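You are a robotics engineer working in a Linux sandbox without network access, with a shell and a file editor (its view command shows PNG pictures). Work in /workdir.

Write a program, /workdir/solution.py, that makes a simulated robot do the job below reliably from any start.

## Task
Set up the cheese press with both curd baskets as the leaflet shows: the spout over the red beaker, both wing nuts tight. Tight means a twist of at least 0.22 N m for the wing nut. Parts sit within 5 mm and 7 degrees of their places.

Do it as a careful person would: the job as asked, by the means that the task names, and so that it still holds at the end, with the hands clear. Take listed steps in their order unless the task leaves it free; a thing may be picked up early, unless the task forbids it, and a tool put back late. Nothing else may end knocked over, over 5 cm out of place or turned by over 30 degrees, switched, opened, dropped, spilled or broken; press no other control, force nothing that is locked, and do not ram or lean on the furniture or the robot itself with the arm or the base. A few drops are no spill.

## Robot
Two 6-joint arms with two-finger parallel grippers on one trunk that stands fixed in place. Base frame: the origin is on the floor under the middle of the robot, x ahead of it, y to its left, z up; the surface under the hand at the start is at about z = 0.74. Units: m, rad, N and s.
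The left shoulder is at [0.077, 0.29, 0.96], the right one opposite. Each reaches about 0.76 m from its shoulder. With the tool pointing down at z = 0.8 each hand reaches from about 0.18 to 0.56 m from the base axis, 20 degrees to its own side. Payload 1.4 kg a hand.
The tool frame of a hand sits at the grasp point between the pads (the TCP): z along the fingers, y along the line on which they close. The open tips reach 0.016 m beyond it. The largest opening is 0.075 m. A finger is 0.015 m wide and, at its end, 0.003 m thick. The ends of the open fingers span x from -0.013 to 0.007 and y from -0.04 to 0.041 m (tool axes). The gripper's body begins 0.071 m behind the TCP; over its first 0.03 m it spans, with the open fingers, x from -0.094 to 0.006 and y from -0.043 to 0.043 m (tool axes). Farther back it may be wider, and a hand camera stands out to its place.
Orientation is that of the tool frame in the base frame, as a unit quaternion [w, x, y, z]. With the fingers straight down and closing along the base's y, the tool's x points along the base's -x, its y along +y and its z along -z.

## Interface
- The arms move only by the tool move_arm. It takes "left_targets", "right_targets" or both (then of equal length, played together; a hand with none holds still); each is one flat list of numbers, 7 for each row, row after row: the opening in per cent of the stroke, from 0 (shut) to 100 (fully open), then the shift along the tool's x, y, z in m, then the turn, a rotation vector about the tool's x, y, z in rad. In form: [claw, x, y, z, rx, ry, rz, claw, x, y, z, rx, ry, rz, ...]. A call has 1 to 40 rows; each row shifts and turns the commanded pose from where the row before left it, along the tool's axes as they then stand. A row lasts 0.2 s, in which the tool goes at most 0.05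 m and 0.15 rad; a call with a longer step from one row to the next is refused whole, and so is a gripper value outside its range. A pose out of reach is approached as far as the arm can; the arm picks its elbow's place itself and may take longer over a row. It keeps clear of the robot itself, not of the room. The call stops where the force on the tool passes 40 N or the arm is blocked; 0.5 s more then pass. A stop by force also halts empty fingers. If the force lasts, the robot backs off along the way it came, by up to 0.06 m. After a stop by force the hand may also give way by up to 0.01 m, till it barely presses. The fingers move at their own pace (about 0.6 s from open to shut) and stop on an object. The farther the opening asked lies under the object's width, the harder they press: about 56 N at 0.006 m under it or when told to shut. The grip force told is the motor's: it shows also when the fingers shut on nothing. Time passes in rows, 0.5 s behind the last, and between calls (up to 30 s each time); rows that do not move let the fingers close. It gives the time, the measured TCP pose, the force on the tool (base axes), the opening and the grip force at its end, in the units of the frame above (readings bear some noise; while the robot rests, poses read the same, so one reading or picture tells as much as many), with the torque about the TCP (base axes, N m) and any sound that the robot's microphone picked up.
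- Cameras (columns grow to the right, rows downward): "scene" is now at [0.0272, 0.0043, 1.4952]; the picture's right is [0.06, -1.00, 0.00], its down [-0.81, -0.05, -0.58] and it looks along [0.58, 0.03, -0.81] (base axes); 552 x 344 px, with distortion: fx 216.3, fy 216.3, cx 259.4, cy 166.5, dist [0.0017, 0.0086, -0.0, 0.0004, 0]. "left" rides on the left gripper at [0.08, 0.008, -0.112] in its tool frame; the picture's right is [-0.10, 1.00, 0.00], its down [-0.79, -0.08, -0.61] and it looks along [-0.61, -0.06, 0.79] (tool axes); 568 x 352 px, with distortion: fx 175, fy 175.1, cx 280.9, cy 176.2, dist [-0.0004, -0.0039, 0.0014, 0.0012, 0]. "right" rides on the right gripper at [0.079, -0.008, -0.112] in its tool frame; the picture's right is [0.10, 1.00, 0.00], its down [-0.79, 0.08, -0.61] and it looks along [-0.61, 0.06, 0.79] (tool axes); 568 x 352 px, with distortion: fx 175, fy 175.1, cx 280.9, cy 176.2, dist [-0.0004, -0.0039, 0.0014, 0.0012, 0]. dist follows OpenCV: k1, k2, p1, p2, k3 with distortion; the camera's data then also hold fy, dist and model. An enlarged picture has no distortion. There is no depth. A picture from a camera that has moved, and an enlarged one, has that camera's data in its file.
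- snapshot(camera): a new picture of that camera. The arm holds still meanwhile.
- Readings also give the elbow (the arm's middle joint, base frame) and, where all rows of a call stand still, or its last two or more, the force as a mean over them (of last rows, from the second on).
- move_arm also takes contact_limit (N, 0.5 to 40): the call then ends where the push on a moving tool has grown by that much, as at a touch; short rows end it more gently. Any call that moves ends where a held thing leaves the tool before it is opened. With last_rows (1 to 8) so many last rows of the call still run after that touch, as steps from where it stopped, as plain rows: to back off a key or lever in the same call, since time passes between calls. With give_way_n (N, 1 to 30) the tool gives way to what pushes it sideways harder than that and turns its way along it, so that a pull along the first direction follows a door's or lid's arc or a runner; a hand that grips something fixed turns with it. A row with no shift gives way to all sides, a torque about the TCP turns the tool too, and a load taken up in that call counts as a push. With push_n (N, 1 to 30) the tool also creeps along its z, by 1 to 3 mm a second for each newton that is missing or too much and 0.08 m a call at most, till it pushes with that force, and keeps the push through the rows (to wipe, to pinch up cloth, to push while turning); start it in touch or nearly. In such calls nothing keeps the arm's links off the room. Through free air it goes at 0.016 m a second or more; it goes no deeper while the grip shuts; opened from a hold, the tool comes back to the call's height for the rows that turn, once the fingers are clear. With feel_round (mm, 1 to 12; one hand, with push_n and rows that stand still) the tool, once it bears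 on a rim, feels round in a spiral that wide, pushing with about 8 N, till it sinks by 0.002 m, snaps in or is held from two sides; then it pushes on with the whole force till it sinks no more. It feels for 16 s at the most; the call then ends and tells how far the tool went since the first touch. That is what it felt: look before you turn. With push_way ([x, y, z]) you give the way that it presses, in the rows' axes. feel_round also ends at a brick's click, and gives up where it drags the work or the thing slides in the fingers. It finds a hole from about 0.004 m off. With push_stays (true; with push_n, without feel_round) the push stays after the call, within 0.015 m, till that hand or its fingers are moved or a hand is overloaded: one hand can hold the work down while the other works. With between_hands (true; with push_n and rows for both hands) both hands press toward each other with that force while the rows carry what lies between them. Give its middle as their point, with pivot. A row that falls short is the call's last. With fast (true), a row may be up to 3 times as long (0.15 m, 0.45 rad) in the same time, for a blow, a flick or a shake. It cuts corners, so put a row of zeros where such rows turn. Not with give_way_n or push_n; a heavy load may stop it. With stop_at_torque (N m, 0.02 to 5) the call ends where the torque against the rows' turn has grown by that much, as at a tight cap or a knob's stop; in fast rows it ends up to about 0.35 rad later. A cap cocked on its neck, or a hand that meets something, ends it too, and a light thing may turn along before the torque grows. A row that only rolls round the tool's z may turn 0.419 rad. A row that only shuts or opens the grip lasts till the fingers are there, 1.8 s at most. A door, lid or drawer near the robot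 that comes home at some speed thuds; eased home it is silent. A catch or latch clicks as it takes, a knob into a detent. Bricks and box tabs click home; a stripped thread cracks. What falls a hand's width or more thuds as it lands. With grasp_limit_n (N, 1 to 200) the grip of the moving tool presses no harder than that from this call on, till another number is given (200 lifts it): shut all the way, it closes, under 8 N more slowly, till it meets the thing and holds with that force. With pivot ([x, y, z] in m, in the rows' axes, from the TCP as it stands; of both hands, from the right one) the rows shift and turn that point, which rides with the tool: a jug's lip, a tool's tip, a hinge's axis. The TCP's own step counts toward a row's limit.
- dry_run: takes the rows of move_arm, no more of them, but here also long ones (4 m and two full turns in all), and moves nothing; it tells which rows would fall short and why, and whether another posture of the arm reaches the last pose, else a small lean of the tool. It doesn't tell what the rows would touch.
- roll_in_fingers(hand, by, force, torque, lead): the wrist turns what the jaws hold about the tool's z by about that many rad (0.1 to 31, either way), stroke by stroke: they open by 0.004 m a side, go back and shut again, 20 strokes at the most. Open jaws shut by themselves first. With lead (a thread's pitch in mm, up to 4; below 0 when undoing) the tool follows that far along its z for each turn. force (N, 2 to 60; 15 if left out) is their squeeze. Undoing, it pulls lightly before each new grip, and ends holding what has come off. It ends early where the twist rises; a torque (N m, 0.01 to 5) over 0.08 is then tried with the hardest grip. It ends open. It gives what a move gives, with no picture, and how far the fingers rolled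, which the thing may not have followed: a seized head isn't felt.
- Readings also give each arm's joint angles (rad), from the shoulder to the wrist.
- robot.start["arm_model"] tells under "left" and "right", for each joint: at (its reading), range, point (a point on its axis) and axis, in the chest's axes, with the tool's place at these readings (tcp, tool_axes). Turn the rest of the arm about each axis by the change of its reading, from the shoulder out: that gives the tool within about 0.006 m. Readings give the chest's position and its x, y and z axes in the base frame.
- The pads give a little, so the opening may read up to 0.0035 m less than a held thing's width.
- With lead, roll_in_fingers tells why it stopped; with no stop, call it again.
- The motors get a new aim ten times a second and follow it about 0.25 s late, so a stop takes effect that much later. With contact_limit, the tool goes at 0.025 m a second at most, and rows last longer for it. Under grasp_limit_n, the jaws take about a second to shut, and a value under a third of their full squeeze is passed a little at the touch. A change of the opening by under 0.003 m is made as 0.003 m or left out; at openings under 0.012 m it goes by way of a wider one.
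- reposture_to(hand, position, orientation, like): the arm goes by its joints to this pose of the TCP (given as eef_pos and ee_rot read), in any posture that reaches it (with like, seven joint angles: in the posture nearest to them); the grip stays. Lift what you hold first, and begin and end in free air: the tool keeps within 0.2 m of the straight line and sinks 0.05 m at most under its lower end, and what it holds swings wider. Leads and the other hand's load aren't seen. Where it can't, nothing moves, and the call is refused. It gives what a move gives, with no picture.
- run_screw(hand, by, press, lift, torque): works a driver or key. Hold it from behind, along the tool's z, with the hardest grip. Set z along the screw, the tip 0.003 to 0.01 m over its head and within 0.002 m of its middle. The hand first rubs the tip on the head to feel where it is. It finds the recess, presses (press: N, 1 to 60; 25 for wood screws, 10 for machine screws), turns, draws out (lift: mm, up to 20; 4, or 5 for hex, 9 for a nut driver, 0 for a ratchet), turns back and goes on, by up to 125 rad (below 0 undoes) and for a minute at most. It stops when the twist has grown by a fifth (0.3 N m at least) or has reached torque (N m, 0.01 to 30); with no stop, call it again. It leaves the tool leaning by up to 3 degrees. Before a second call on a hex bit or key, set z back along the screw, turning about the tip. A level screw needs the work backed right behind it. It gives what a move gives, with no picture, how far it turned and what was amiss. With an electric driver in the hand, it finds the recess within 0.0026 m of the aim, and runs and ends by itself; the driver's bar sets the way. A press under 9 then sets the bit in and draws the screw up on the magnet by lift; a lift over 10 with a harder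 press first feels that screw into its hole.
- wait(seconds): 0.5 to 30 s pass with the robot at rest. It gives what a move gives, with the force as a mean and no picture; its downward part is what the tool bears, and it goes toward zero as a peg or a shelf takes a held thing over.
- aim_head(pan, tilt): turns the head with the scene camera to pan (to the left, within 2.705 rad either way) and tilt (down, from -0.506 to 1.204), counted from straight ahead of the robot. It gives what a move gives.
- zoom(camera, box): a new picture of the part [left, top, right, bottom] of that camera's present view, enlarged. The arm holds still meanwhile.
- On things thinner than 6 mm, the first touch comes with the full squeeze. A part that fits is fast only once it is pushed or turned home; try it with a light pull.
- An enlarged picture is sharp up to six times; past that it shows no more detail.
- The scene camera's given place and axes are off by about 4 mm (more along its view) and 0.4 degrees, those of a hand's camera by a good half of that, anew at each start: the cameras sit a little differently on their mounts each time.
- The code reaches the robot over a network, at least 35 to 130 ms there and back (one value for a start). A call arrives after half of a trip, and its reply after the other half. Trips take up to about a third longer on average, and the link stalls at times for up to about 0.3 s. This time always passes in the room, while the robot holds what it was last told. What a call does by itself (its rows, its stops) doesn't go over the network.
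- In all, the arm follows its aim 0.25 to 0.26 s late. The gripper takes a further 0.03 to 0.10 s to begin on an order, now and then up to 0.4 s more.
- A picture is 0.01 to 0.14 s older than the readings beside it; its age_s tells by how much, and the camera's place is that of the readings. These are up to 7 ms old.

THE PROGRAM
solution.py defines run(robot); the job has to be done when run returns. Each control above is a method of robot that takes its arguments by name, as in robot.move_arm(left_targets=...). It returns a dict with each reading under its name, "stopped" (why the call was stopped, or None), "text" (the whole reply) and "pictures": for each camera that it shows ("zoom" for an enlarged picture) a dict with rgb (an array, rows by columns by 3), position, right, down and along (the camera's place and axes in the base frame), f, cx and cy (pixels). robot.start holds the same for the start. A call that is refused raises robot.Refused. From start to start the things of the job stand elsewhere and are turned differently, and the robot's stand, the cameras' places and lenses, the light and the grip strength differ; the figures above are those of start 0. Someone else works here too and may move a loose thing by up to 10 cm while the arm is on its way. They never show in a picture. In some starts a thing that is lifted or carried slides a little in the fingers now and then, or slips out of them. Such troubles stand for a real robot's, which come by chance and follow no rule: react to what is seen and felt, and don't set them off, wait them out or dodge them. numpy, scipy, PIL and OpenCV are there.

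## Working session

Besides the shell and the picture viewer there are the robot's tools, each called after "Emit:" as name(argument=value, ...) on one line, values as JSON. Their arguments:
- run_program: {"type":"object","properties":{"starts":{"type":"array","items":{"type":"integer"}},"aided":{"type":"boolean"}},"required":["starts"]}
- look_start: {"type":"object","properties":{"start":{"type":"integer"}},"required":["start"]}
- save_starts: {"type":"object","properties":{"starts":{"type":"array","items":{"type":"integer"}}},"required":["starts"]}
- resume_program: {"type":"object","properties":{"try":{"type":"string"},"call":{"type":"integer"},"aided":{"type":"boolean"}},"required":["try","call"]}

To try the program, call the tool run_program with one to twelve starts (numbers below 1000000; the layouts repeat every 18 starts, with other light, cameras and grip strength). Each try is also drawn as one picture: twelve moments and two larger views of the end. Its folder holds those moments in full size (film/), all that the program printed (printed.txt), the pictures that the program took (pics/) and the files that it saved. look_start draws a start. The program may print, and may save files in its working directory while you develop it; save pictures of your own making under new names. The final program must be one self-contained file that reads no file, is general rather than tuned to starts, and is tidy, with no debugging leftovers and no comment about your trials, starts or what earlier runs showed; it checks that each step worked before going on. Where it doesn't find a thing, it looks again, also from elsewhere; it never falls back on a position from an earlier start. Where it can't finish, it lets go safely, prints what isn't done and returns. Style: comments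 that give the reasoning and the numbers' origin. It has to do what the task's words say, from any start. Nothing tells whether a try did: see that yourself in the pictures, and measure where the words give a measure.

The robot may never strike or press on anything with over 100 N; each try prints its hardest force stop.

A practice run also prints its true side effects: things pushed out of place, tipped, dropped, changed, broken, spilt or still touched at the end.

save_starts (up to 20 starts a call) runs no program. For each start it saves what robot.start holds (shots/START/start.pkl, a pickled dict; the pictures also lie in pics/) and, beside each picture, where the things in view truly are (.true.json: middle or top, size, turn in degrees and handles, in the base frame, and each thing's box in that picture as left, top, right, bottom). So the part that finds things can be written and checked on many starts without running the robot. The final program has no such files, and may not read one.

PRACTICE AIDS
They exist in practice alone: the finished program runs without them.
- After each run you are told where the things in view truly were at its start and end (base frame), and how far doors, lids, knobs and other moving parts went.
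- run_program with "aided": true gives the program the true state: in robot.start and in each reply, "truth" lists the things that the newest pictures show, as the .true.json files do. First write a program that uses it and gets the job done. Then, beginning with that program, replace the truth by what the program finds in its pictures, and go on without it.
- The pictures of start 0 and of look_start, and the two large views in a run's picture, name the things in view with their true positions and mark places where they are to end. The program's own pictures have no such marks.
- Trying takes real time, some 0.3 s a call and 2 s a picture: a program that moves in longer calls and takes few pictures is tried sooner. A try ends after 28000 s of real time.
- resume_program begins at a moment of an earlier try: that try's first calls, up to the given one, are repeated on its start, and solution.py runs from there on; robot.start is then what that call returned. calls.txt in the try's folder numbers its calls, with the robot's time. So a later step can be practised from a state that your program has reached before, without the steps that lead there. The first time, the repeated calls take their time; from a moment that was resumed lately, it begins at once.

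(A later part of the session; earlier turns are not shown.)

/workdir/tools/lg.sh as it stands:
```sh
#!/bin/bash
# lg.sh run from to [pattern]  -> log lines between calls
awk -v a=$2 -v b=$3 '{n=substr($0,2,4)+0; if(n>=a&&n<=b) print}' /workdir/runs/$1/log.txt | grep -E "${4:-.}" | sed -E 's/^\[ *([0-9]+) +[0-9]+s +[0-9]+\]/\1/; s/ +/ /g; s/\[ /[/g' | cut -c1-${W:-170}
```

View /workdir/view/pan.jpg

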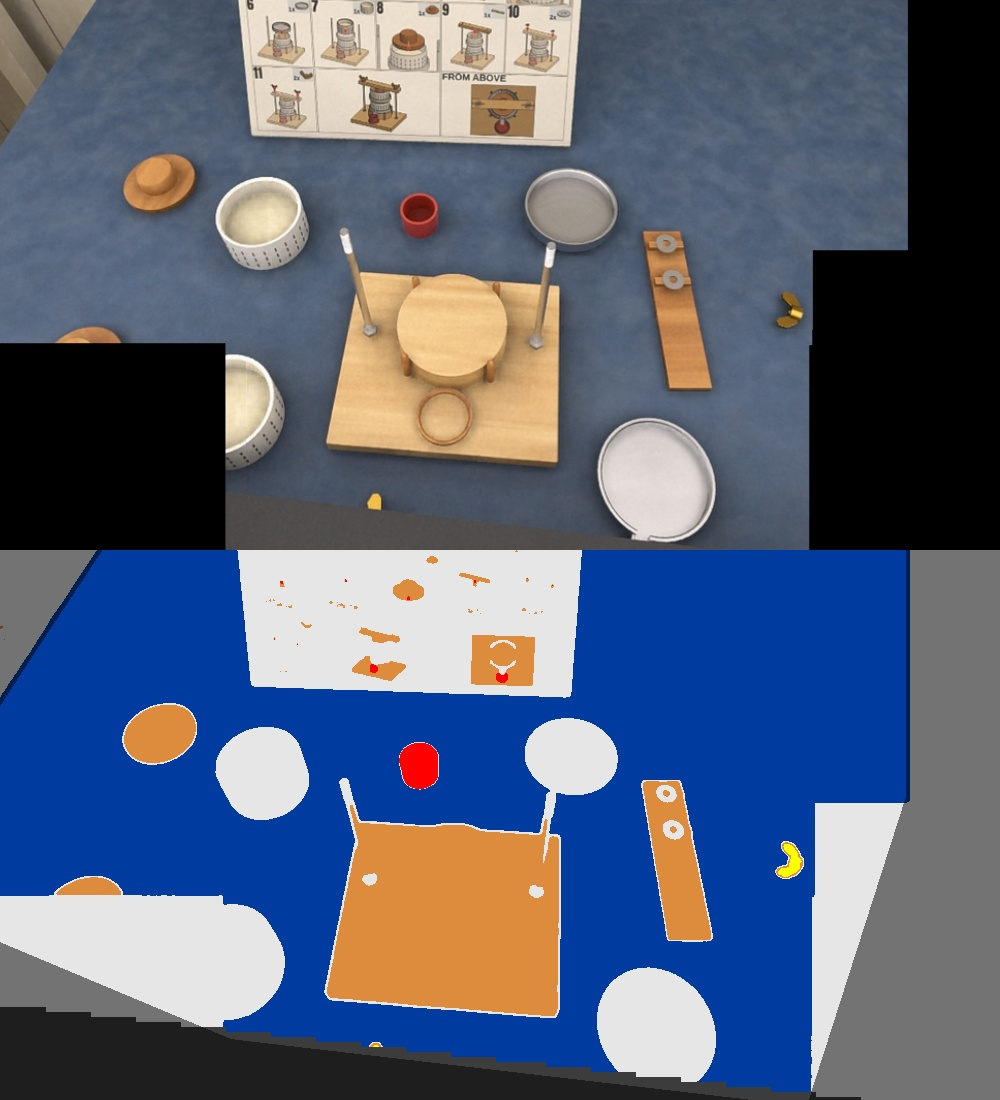

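```bash
cd /workdir && grep -hE "SOUND|STOPPED" runs/03[0-5]_start*/log.txt -H | sed -E 's/runs\///; s/\/log.txt:/ /; s/ +/ /g' | cut -c1-170 | head -40; echo; W=190 tools/lg.sh 035_start13 0 2000 | grep -B14 -A6 "left the tool" | head -40
```

```text
031_start13 [ 880 807s 811] STOPPED stopped in row 1 (right hand): the held thing left the tool; the commanded pose is now the measured one
031_start13 [ 880 807s 811] SOUND heard: thud
031_start13 [1541 1298s 1395] STOPPED stopped in row 3 (right hand): the held thing left the tool; the commanded pose is now the measured one
031_start3 [ 247 206s 210] STOPPED stopped in row 14 (left hand): the arm was blocked; the commanded pose is now the measured one
031_start8 [1252 1368s 1995] STOPPED stopped in row 3 (left hand): the held thing left the tool; the commanded pose is now the measured one
031_start8 [1298 1424s 2091] STOPPED stopped in row 1 (left hand): the held thing left the tool; the commanded pose is now the measured one
031_start8 [1449 1614s 2456] STOPPED stopped in row 1 (left hand): the held thing left the tool; the commanded pose is now the measured one
031_start8 [1485 1659s 2552] STOPPED stopped in row 1 (left hand): the held thing left the tool; the commanded pose is now the measured one
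031_start8 [1662 1880s 2893] STOPPED stopped in row 1 (left hand): the held thing left the tool; the commanded pose is now the measured one
031_start8 [1727 1964s 3053] STOPPED stopped in row 1 (left hand): the held thing left the tool; the commanded pose is now the measured one
031_start8 [1790 2044s 3212] STOPPED stopped in row 3 (left hand): the held thing left the tool; the commanded pose is now the measured one
031_start8 [1810 2070s 3255] STOPPED stopped in row 3 (left hand): the held thing left the tool; the commanded pose is now the measured one
031_start8 [1830 2095s 3304] STOPPED stopped in row 3 (left hand): the held thing left the tool; the commanded pose is now the measured one
031_start8 [1852 2123s 3357] STOPPED stopped in row 3 (left hand): the held thing left the tool; the commanded pose is now the measured one
031_start8 [1869 2146s 3402] STOPPED stopped in row 3 (left hand): the held thing left the tool; the commanded pose is now the measured one
031_start8 [1903 2190s 3480] STOPPED stopped in row 4 (left hand): the held thing left the tool; the commanded pose is now the measured one
031_start8 [1930 2220s 3529] STOPPED stopped in row 3 (left hand): the held thing left the tool; the commanded pose is now the measured one
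031_start8 [1959 2256s 3590] STOPPED stopped in row 3 (left hand): the held thing left the tool; the commanded pose is now the measured one
031_start8 [1978 2280s 3632] STOPPED stopped in row 3 (left hand): the held thing left the tool; the commanded pose is now the measured one
031_start8 [1995 2303s 3675] STOPPED stopped in row 4 (left hand): the held thing left the tool; the commanded pose is now the measured one
031_start8 [2005 2317s 3705] STOPPED stopped in row 3 (left hand): the held thing left the tool; the commanded pose is now the measured one
031_start8 [2051 2374s 3807] STOPPED stopped in row 3 (left hand): the held thing left the tool; the commanded pose is now the measured one
031_start8 [2070 2399s 3854] STOPPED stopped in row 3 (left hand): the held thing left the tool; the commanded pose is now the measured one
031_start8 [2087 2422s 3897] STOPPED stopped in row 3 (left hand): the held thing left the tool; the commanded pose is now the measured one
031_start8 [2107 2447s 3945] STOPPED stopped in row 3 (left hand): the held thing left the tool; the commanded pose is now the measured one
031_start8 [2134 2482s 4008] STOPPED stopped in row 3 (left hand): the held thing left the tool; the commanded pose is now the measured one
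031_start8 [2201 2562s 4142] STOPPED stopped in row 1 (left hand): the held thing left the tool; the commanded pose is now the measured one
031_start8 [2218 2585s 4186] STOPPED stopped in row 3 (left hand): the held thing left the tool; the commanded pose is now the measured one
031_start8 [2240 2611s 4231] STOPPED stopped in row 3 (left hand): the held thing left the tool; the commanded pose is now the measured one
031_start8 [2266 2640s 4275] STOPPED stopped in row 3 (left hand): the held thing left the tool; the commanded pose is now the measured one
031_start8 [2286 2666s 4318] STOPPED stopped in row 3 (left hand): the held thing left the tool; the commanded pose is now the measured one
031_start8 [2303 2689s 4362] STOPPED stopped in row 3 (left hand): the held thing left the tool; the commanded pose is now the measured one
031_start8 [2320 2712s 4407] STOPPED stopped in row 3 (left hand): the held thing left the tool; the commanded pose is now the measured one
031_start8 [2340 2736s 4447] STOPPED stopped in row 3 (left hand): the held thing left the tool; the commanded pose is now the measured one
031_start8 [2373 2775s 4511] STOPPED stopped in row 3 (left hand): the held thing left the tool; the commanded pose is now the measured one
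031_start8 [2399 2810s 4576] STOPPED stopped in row 4 (left hand): the held thing left the tool; the commanded pose is now the measured one
031_start8 [2422 2837s 4626] STOPPED stopped in row 3 (left hand): the held thing left the tool; the commanded pose is now the measured one
031_start8 [2443 2864s 4676] STOPPED stopped in row 3 (left hand): the held thing left the tool; the commanded pose is now the measured one
031_start8 [2461 2887s 4722] STOPPED stopped in row 3 (left hand): the held thing left the tool; the commanded pose is now the measured one
031_start8 [2503 2942s 4797] STOPPED stopped in row 3 (left hand): the held thing left the tool; the commanded pose is now the measured one

816 fit right press n=42 sc=0.72 d=[0.1 0. 0.1] [-0. -0. 0.] chi=0.7 sig=[0.7 0.7 0.3]
817 fit scene wing nut not in view
817 fit scene bar n=137 sc=0.91 d=[0. 0.1 -0.1] [-0.1 0. -0.2] chi=1.3 sig=[0.5 0.4 0.4]
817 fit scene press not in view
821 settle right miss [0.4 0.7 2.4] 0.25
822 fit scene press n=331 sc=0.74 d=[0.1 -0.2 -0.1] [0. 0. 0.] chi=1.1 sig=[0.4 0.3 0.4]
823 fit right wing nut n=222 sc=0.83 d=[0.1 0. -0.1] [0.2 -0.2 0.9] chi=1.2 sig=[0.3 0.5 0.3]
823 fit right bar n=168 sc=0.87 d=[1.3 -1.2 0.5] [0.1 -0.1 -0.3] chi=3.7 sig=[0.7 0.6 0.5]
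823 fit right press n=44 sc=0.77 d=[0.5 -0.2 0.1] [0. -0. -0.1] chi=1.8 sig=[0.7 0.7 0.2]
824 fit scene wing nut not in view
824 fit scene bar n=115 sc=0.92 d=[0.1 0.3 -0.1] [-0. -0. -0.] chi=1.2 sig=[0.5 0.3 0.4]
824 fit scene press not in view
831 settle right miss [-0.3 0.4 -3.4] 0.35
838 lower right above -0.1 miss [0.3 1.1 0.1] F [-10.1, -7.4, -3.1]
839 STOPPED stopped in row 1 (right hand): the held thing left the tool; the commanded pose is now the measured one
839 !! TROUBLE the right arm was stopped in row 1 (right hand): the held thing left the tool; the commanded pose is now the measured one @ send:222 < send:170 < lower:292 < set_down:273 < mo
839 >> recover 
839 >> clear_hands 
839 >> lose wing nut
840 grip right 58.0 -> 57.7 0.1N
842 travel right to [0.09 -0.592 1.063] q [-1.5 0. -0.09 -0.31 0.01 0. ]
843 fit scene press n=461 sc=0.75 d=[-0. 0.1 -0. ] [0. -0. 0.] chi=1.3 sig=[0.2 0.1 0.3]
```

```bash
cd /workdir && W=190 tools/lg.sh 035_start11 0 2000 | grep -B7 -A3 "TROUBLE" | head -40;  W=190 tools/lg.sh 035_start11 0 2000 'find scene (basket|wing)'; echo;  W=190 tools/lg.sh 035_start4 0 2000 | grep -B9 -A3 "TROUBLE" | head -30
```

```text
176 == moved tray off seat [-1.6 0.1 0. ] [0. 0. 0.1] | est-true [-0. -2.2 -0.6] true [0.439, 0.151, 0.807] tilt 0 yaw -90.0
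176 >> fill basket
176 CHECKPOINT cp0176 call 176
176 >> move basket [0.409 0.36 0.74 ] left pinch 0 cost 0.6 lean 10>10 to press [0.449 0.147 0.801]
177 travel left to [0.38 0.393 0.833] q [0.27 0.44 0.31 -0.83 0.11 0.39]
179 settle left miss [-0.5 0.5 0.3] 0.35
180 fit left basket n=253 sc=0.11 d=[0.2 -0.5 -0.4] [-0.1 0. -0. ] chi=0.7 sig=[1.4 1.2 0.9]
180 !! TROUBLE the basket is not where it was @ pick_up:217 < move:201
180 >> recover 
180 >> clear_hands 
181 grip left 18.0 -> 18.2 0.1N
--
746 fit left wing nut n=251 sc=0.30 d=[0.2 -2.2 -0.6] [5.1 -6. 0.2] chi=1.7 sig=[2.4 0.9 2.5]
747 fit scene wing nut n=22 sc=0.47 d=[3.4 -4.4 0.1] [-4. 8. -0.3] chi=2.5 sig=[2.2 0.6 2.3]
747 == moved wing nut off seat [0.6 0.1 4.8] [0.7 -0.3 -9.2] | est-true [-2.8 -0.9 1.4] true [0.483, 0.47, 0.747] tilt 118 yaw 29.0
747 >> move wing nut [0.475 0.479 0.748] left pinch 0 cost 2.5 lean -21>70 to press [0.45 0.061 0.951]
748 travel left to [0.481 0.467 0.801] q [0.15 1.14 -0.67 -0.26 0.37 -1.22]
750 settle left miss [1. -1.7 -0.6] 0.33
753 fit left wing nut n=165 sc=0.36 d=[-0.2 0.7 -1.2] [-1.2 -0.1 0.8] chi=1.9 sig=[1.1 1. 1. ]
753 !! TROUBLE the wing nut is not where it was @ pick_up:217 < move:201
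753 >> recover 
753 >> clear_hands 
754 grip left 58.0 -> 58.1 0.1N
27 find scene basket [0.41 0.36 0.74] tilt 0 | est-true [-0.1 -3.2 -0.1] true [0.41, 0.363, 0.766] tilt 0 yaw -81.0
30 find scene basket [0.562 0.351 0.74 ] tilt 0 | est-true [-0.7 -3.6 -0. ] true [0.563, 0.355, 0.766] tilt 0 yaw -1.0
47 find scene wing nut [0.328 -0.215 0.748] tilt 90 | est-true [-0.5 -3.2 0.4] true [0.32, -0.204, 0.748] tilt 90 yaw -130.0
48 find scene wing nut [0.583 0.12 0.748] tilt 90 | est-true [-0.8 -2.9 0.3] true [0.591, 0.114, 0.748] tilt 90 yaw 38.0
204 find scene basket [0.45 0.416 0.74 ] tilt 0 | est-true [-1. -2.7 -0.1] true [0.451, 0.419, 0.766] tilt 0 yaw -80.0
768 find scene wing nut [0.476 0.478 0.753] tilt 118 | est-true [-1.8 -1.2 0.2] true [0.483, 0.47, 0.747] tilt 118 yaw 29.0

196 fit left tray n=266 sc=0.81 d=[-0.3 -0.1 0.7] [0. 0.1 -0.1] chi=0.5 sig=[1.7 1.6 1.6]
197 fit scene tray n=219 sc=0.74 d=[0. -0.2 -0.1] [-0. -0. -0.] chi=0.5 sig=[0.6 0.6 0.6]
197 == moved tray off seat [0.4 -0.6 0.6] [0. 0.1 0. ] | est-true [-0.6 4.4 -0.3] true [0.494, 0.146, 0.807] tilt 0 yaw -85.0
197 >> fill basket
197 CHECKPOINT cp0197 call 197
197 >> move basket [0.267 0.27 0.74 ] left pinch 0 cost 0.7 lean 20>20 to press [0.504 0.152 0.801]
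198 travel left to [0.307 0.244 0.834] q [-0.3 0.05 0.79 -0.94 0.33 1.35]
199 settle left miss [-1.3 -0.9 0.2] 0.22
200 fit left basket n=251 sc=0.16 d=[1.1 -0.5 -0.5] [-0.2 -0.1 0. ] chi=1.2 sig=[1.4 1. 0.7]
200 !! TROUBLE the basket is not where it was @ pick_up:217 < move:201
200 >> recover 
200 >> clear_hands 
201 grip left 18.0 -> 18.3 0.1N
--
618 CHECKPOINT cp0618 call 618
618 >> move washer [0.465 -0.164 0.756] left pinch 0 cost 2.6 lean 40>39 to press [0.513 0.065 0.943]
619 travel left to [0.463 -0.156 0.812] q [-0.86 1.02 -0.49 -1.26 -0.01 0.01]
621 settle left miss [-0.1 -1.1 1.9] 0.31
627 fit left washer n=112 sc=0.94 d=[-1.5 -1.8 1.5] [-0.4 0.1 -0.2] chi=2.4 sig=[1.1 1. 1.2]
628 settle left miss [-1.7 -0.3 -2.4] 0.21
629 fit left washer n=118 sc=0.96 d=[-0.2 0.3 -0. ] [-0.1 0. 0. ] chi=0.8 sig=[0.4 0.5 0.5]
634 settle left miss [-0. -0.3 0.6] 0.17
636 lower left above 18.2 miss [-1. 0.9 -18.2] F [-1.7, 3.0, 1.4]
636 !! TROUBLE the fingers met something on their way round the washer @ pick_up:221 < move:201
636 >> recover 
636 >> clear_hands 
637 grip left 36.0 -> 35.7 0.0N
```

```bash
cd /workdir && grep -E "SOUND|STOPPED" runs/035_start*/log.txt -H | sed -E 's/runs\///; s/\/log.txt:/ /; s/ +/ /g' | cut -c1-130 | head -20; sed -n 625,640p runs/035_start4/calls.txt | cut -c1-330
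```

```text
035_start13 [ 839 828s 1251] STOPPED stopped in row 1 (right hand): the held thing left the tool; the commanded pose is now the me
035_start14 [ 686 699s 1022] STOPPED stopped in row 1 (left hand): the held thing left the tool; the commanded pose is now the mea
035_start17 [ 815 864s 1279] STOPPED stopped in row 1 (right hand): the force on the tool passed its limit at 40 N (the readings a
625 617.5 s wait
626 617.6 s zoom
627 618.7 s wait
628 620.0 s move_arm
629 620.0 s zoom
630 620.9 s move_arm
631 622.1 s move_arm
632 622.9 s move_arm
633 623.7 s move_arm
634 624.5 s move_arm
635 625.2 s move_arm
636 626.0 s move_arm
637 627.0 s move_arm
638 629.0 s move_arm
639 636.3 s move_arm
640 636.4 s zoom
```

```bash
cd /workdir && W=200 tools/lg.sh 035_start17 790 900 | grep -v "^[0-9]* fit scene" | head -50; ls runs/035_start17/fits | tr '\n' ' ' | grep -o "08[0-2][0-9]" | tr '\n' ' '
```

```text
792 settle left miss [0.1 -0.5 0.9] 0.40
793 grip left 0.0 -> 42.7 56.7N
793 bite at 0 play 0 width 42.7
795 grip left 58.0 -> 57.8 0.0N
796 stroke turned 170 tight False span 170 last [0.12 0.08 0.11] | est-true [0.7 -0.5 -1.3] true [0.398, 0.252, 0.963] tilt 0 yaw -167.0
797 grip left 58.0 -> 57.8 0.0N
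798 >> screw wing nut True
798 CHECKPOINT cp0798 call 798
798 >> fill wing nut
798 >> move wing nut [0.184 -0.233 0.748] right pinch 1 cost 2.4 lean -15>-15 to chassis [0.32 -0.083 0.748]
799 travel left to [0.091 0.608 1.066] q [1.49 0.02 -0.12 -0.3 0. 0.01]
800 travel right to [0.202 -0.226 0.802] q [0.14 0.22 0.9 -0.89 0.15 -0.73]
801 settle right miss [-1.4 0.9 -2.3] 0.42
802 fit right wing nut n=202 sc=0.77 d=[-1.4 1.2 0.9] [-0.1 -0.7 0.3] chi=2.8 sig=[1. 0.7 0.9]
804 settle right miss [-0.8 -0.5 -2. ] 0.21
805 fit right wing nut n=101 sc=0.63 d=[-0.1 0.2 0.2] [-0. 0.2 0. ] chi=0.9 sig=[0.4 0.4 0.4]
805 JOLT right wing nut n=101 sc=0.74 d=[0.1 0.2 0.3] [2.1 4.3 -1.1] chi=0.7 sig=[4.1 0.6 4. ]
806 settle right miss [0.1 -0.6 -1.9] 0.39
814 lower right above 1.3 miss [-1.8 -0.4 -1.3] F [3.1, -0.1, 11.2]
815 STOPPED stopped in row 1 (right hand): the force on the tool passed its limit at 40 N (the readings are from after the stop); the commanded pose is now the measured one
815 !! TROUBLE the right arm was stopped in row 1 (right hand): the force on the tool passed its limit at 40 N (the readings are from after the stop); the commanded pose is now the measured one @ send
815 >> recover 
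815 >> clear_hands 
816 grip right 42.0 -> 41.8 0.0N
818 travel right to [0.078 -0.619 1.066] q [-1.5 0. -0.09 -0.32 0.02 -0.01]
820 >> lose wing nut
820 >> survey 
830 find scene wing nut MISSING [[0.203, -0.235, 0.748]]
830 >> peek wing nut
831 travel right to [0.227 -0.18 0.912] q [0.31 0.3 0.37 -0.24 0.28 -0.44]
836 find right wing nut [0.182 -0.235 0.749] tilt 95 | est-true [-3.2 -2.7 0.4] true [0.191, -0.222, 0.748] tilt 90 yaw 150.0
836 >> screw wing nut True
836 CHECKPOINT cp0836 call 836
836 >> fill wing nut
836 >> move wing nut [0.182 -0.235 0.749] right pinch 1 cost 5.9 lean -10>-10 to chassis [0.26 -0.101 0.748]
837 travel right to [0.199 -0.223 0.8 ] q [0.24 0.19 0.92 -0.9 0.06 -0.81]
839 settle right miss [0.4 -0.5 0.6] 0.19
845 fit right wing nut n=106 sc=0.66 d=[-0.3 1. -0.4] [4.5 5.1 -0.5] chi=3.0 sig=[1.2 0.7 1.2]
845 JOLT right wing nut n=106 sc=0.73 d=[0.6 0.5 -0.3] [7.9 8.9 0.3] chi=1.6 sig=[4.3 0.9 4.2]
847 settle right miss [0.4 1. 1. ] 0.11
848 JOLT scene wing nut n=25 sc=0.88 d=[1.6 0.9 0. ] [2.9 5.5 -2.3] chi=0.9 sig=[4.2 1. 4.1]
849 settle right miss [-0.7 0.3 0.9] 0.50
856 lower right above 2.5 miss [-1.8 -0.7 -2.5] F [1.0, -3.7, 16.9]
857 grip right 0.0 -> 14.8 33.1N
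859 fit right wing nut n=68 sc=0.47 d=[1.3 5.2 -0.3] [0.2 0.3 1.5] chi=3.6 sig=[1.6 1.7 1.5]
860 travel right to [0.269 -0.088 0.782] q [0.59 0.57 0.41 -0.86 0.15 -0.87]
862 settle right miss [-0.4 1.2 0.8] 0.59
870 lower right above 9.2 miss [-0. 0. -9.2] F [-3.3, -3.1, 6.3]
872 grip right 42.0 -> 41.8 0.1N
874 fit right wing nut n=200 sc=0.40 d=[4.3 9.3 0.3] [1.6 0.9 -6.6] chi=5.1 sig=[2.2 1. 2.3]
0802 0805 0819 0820 
```

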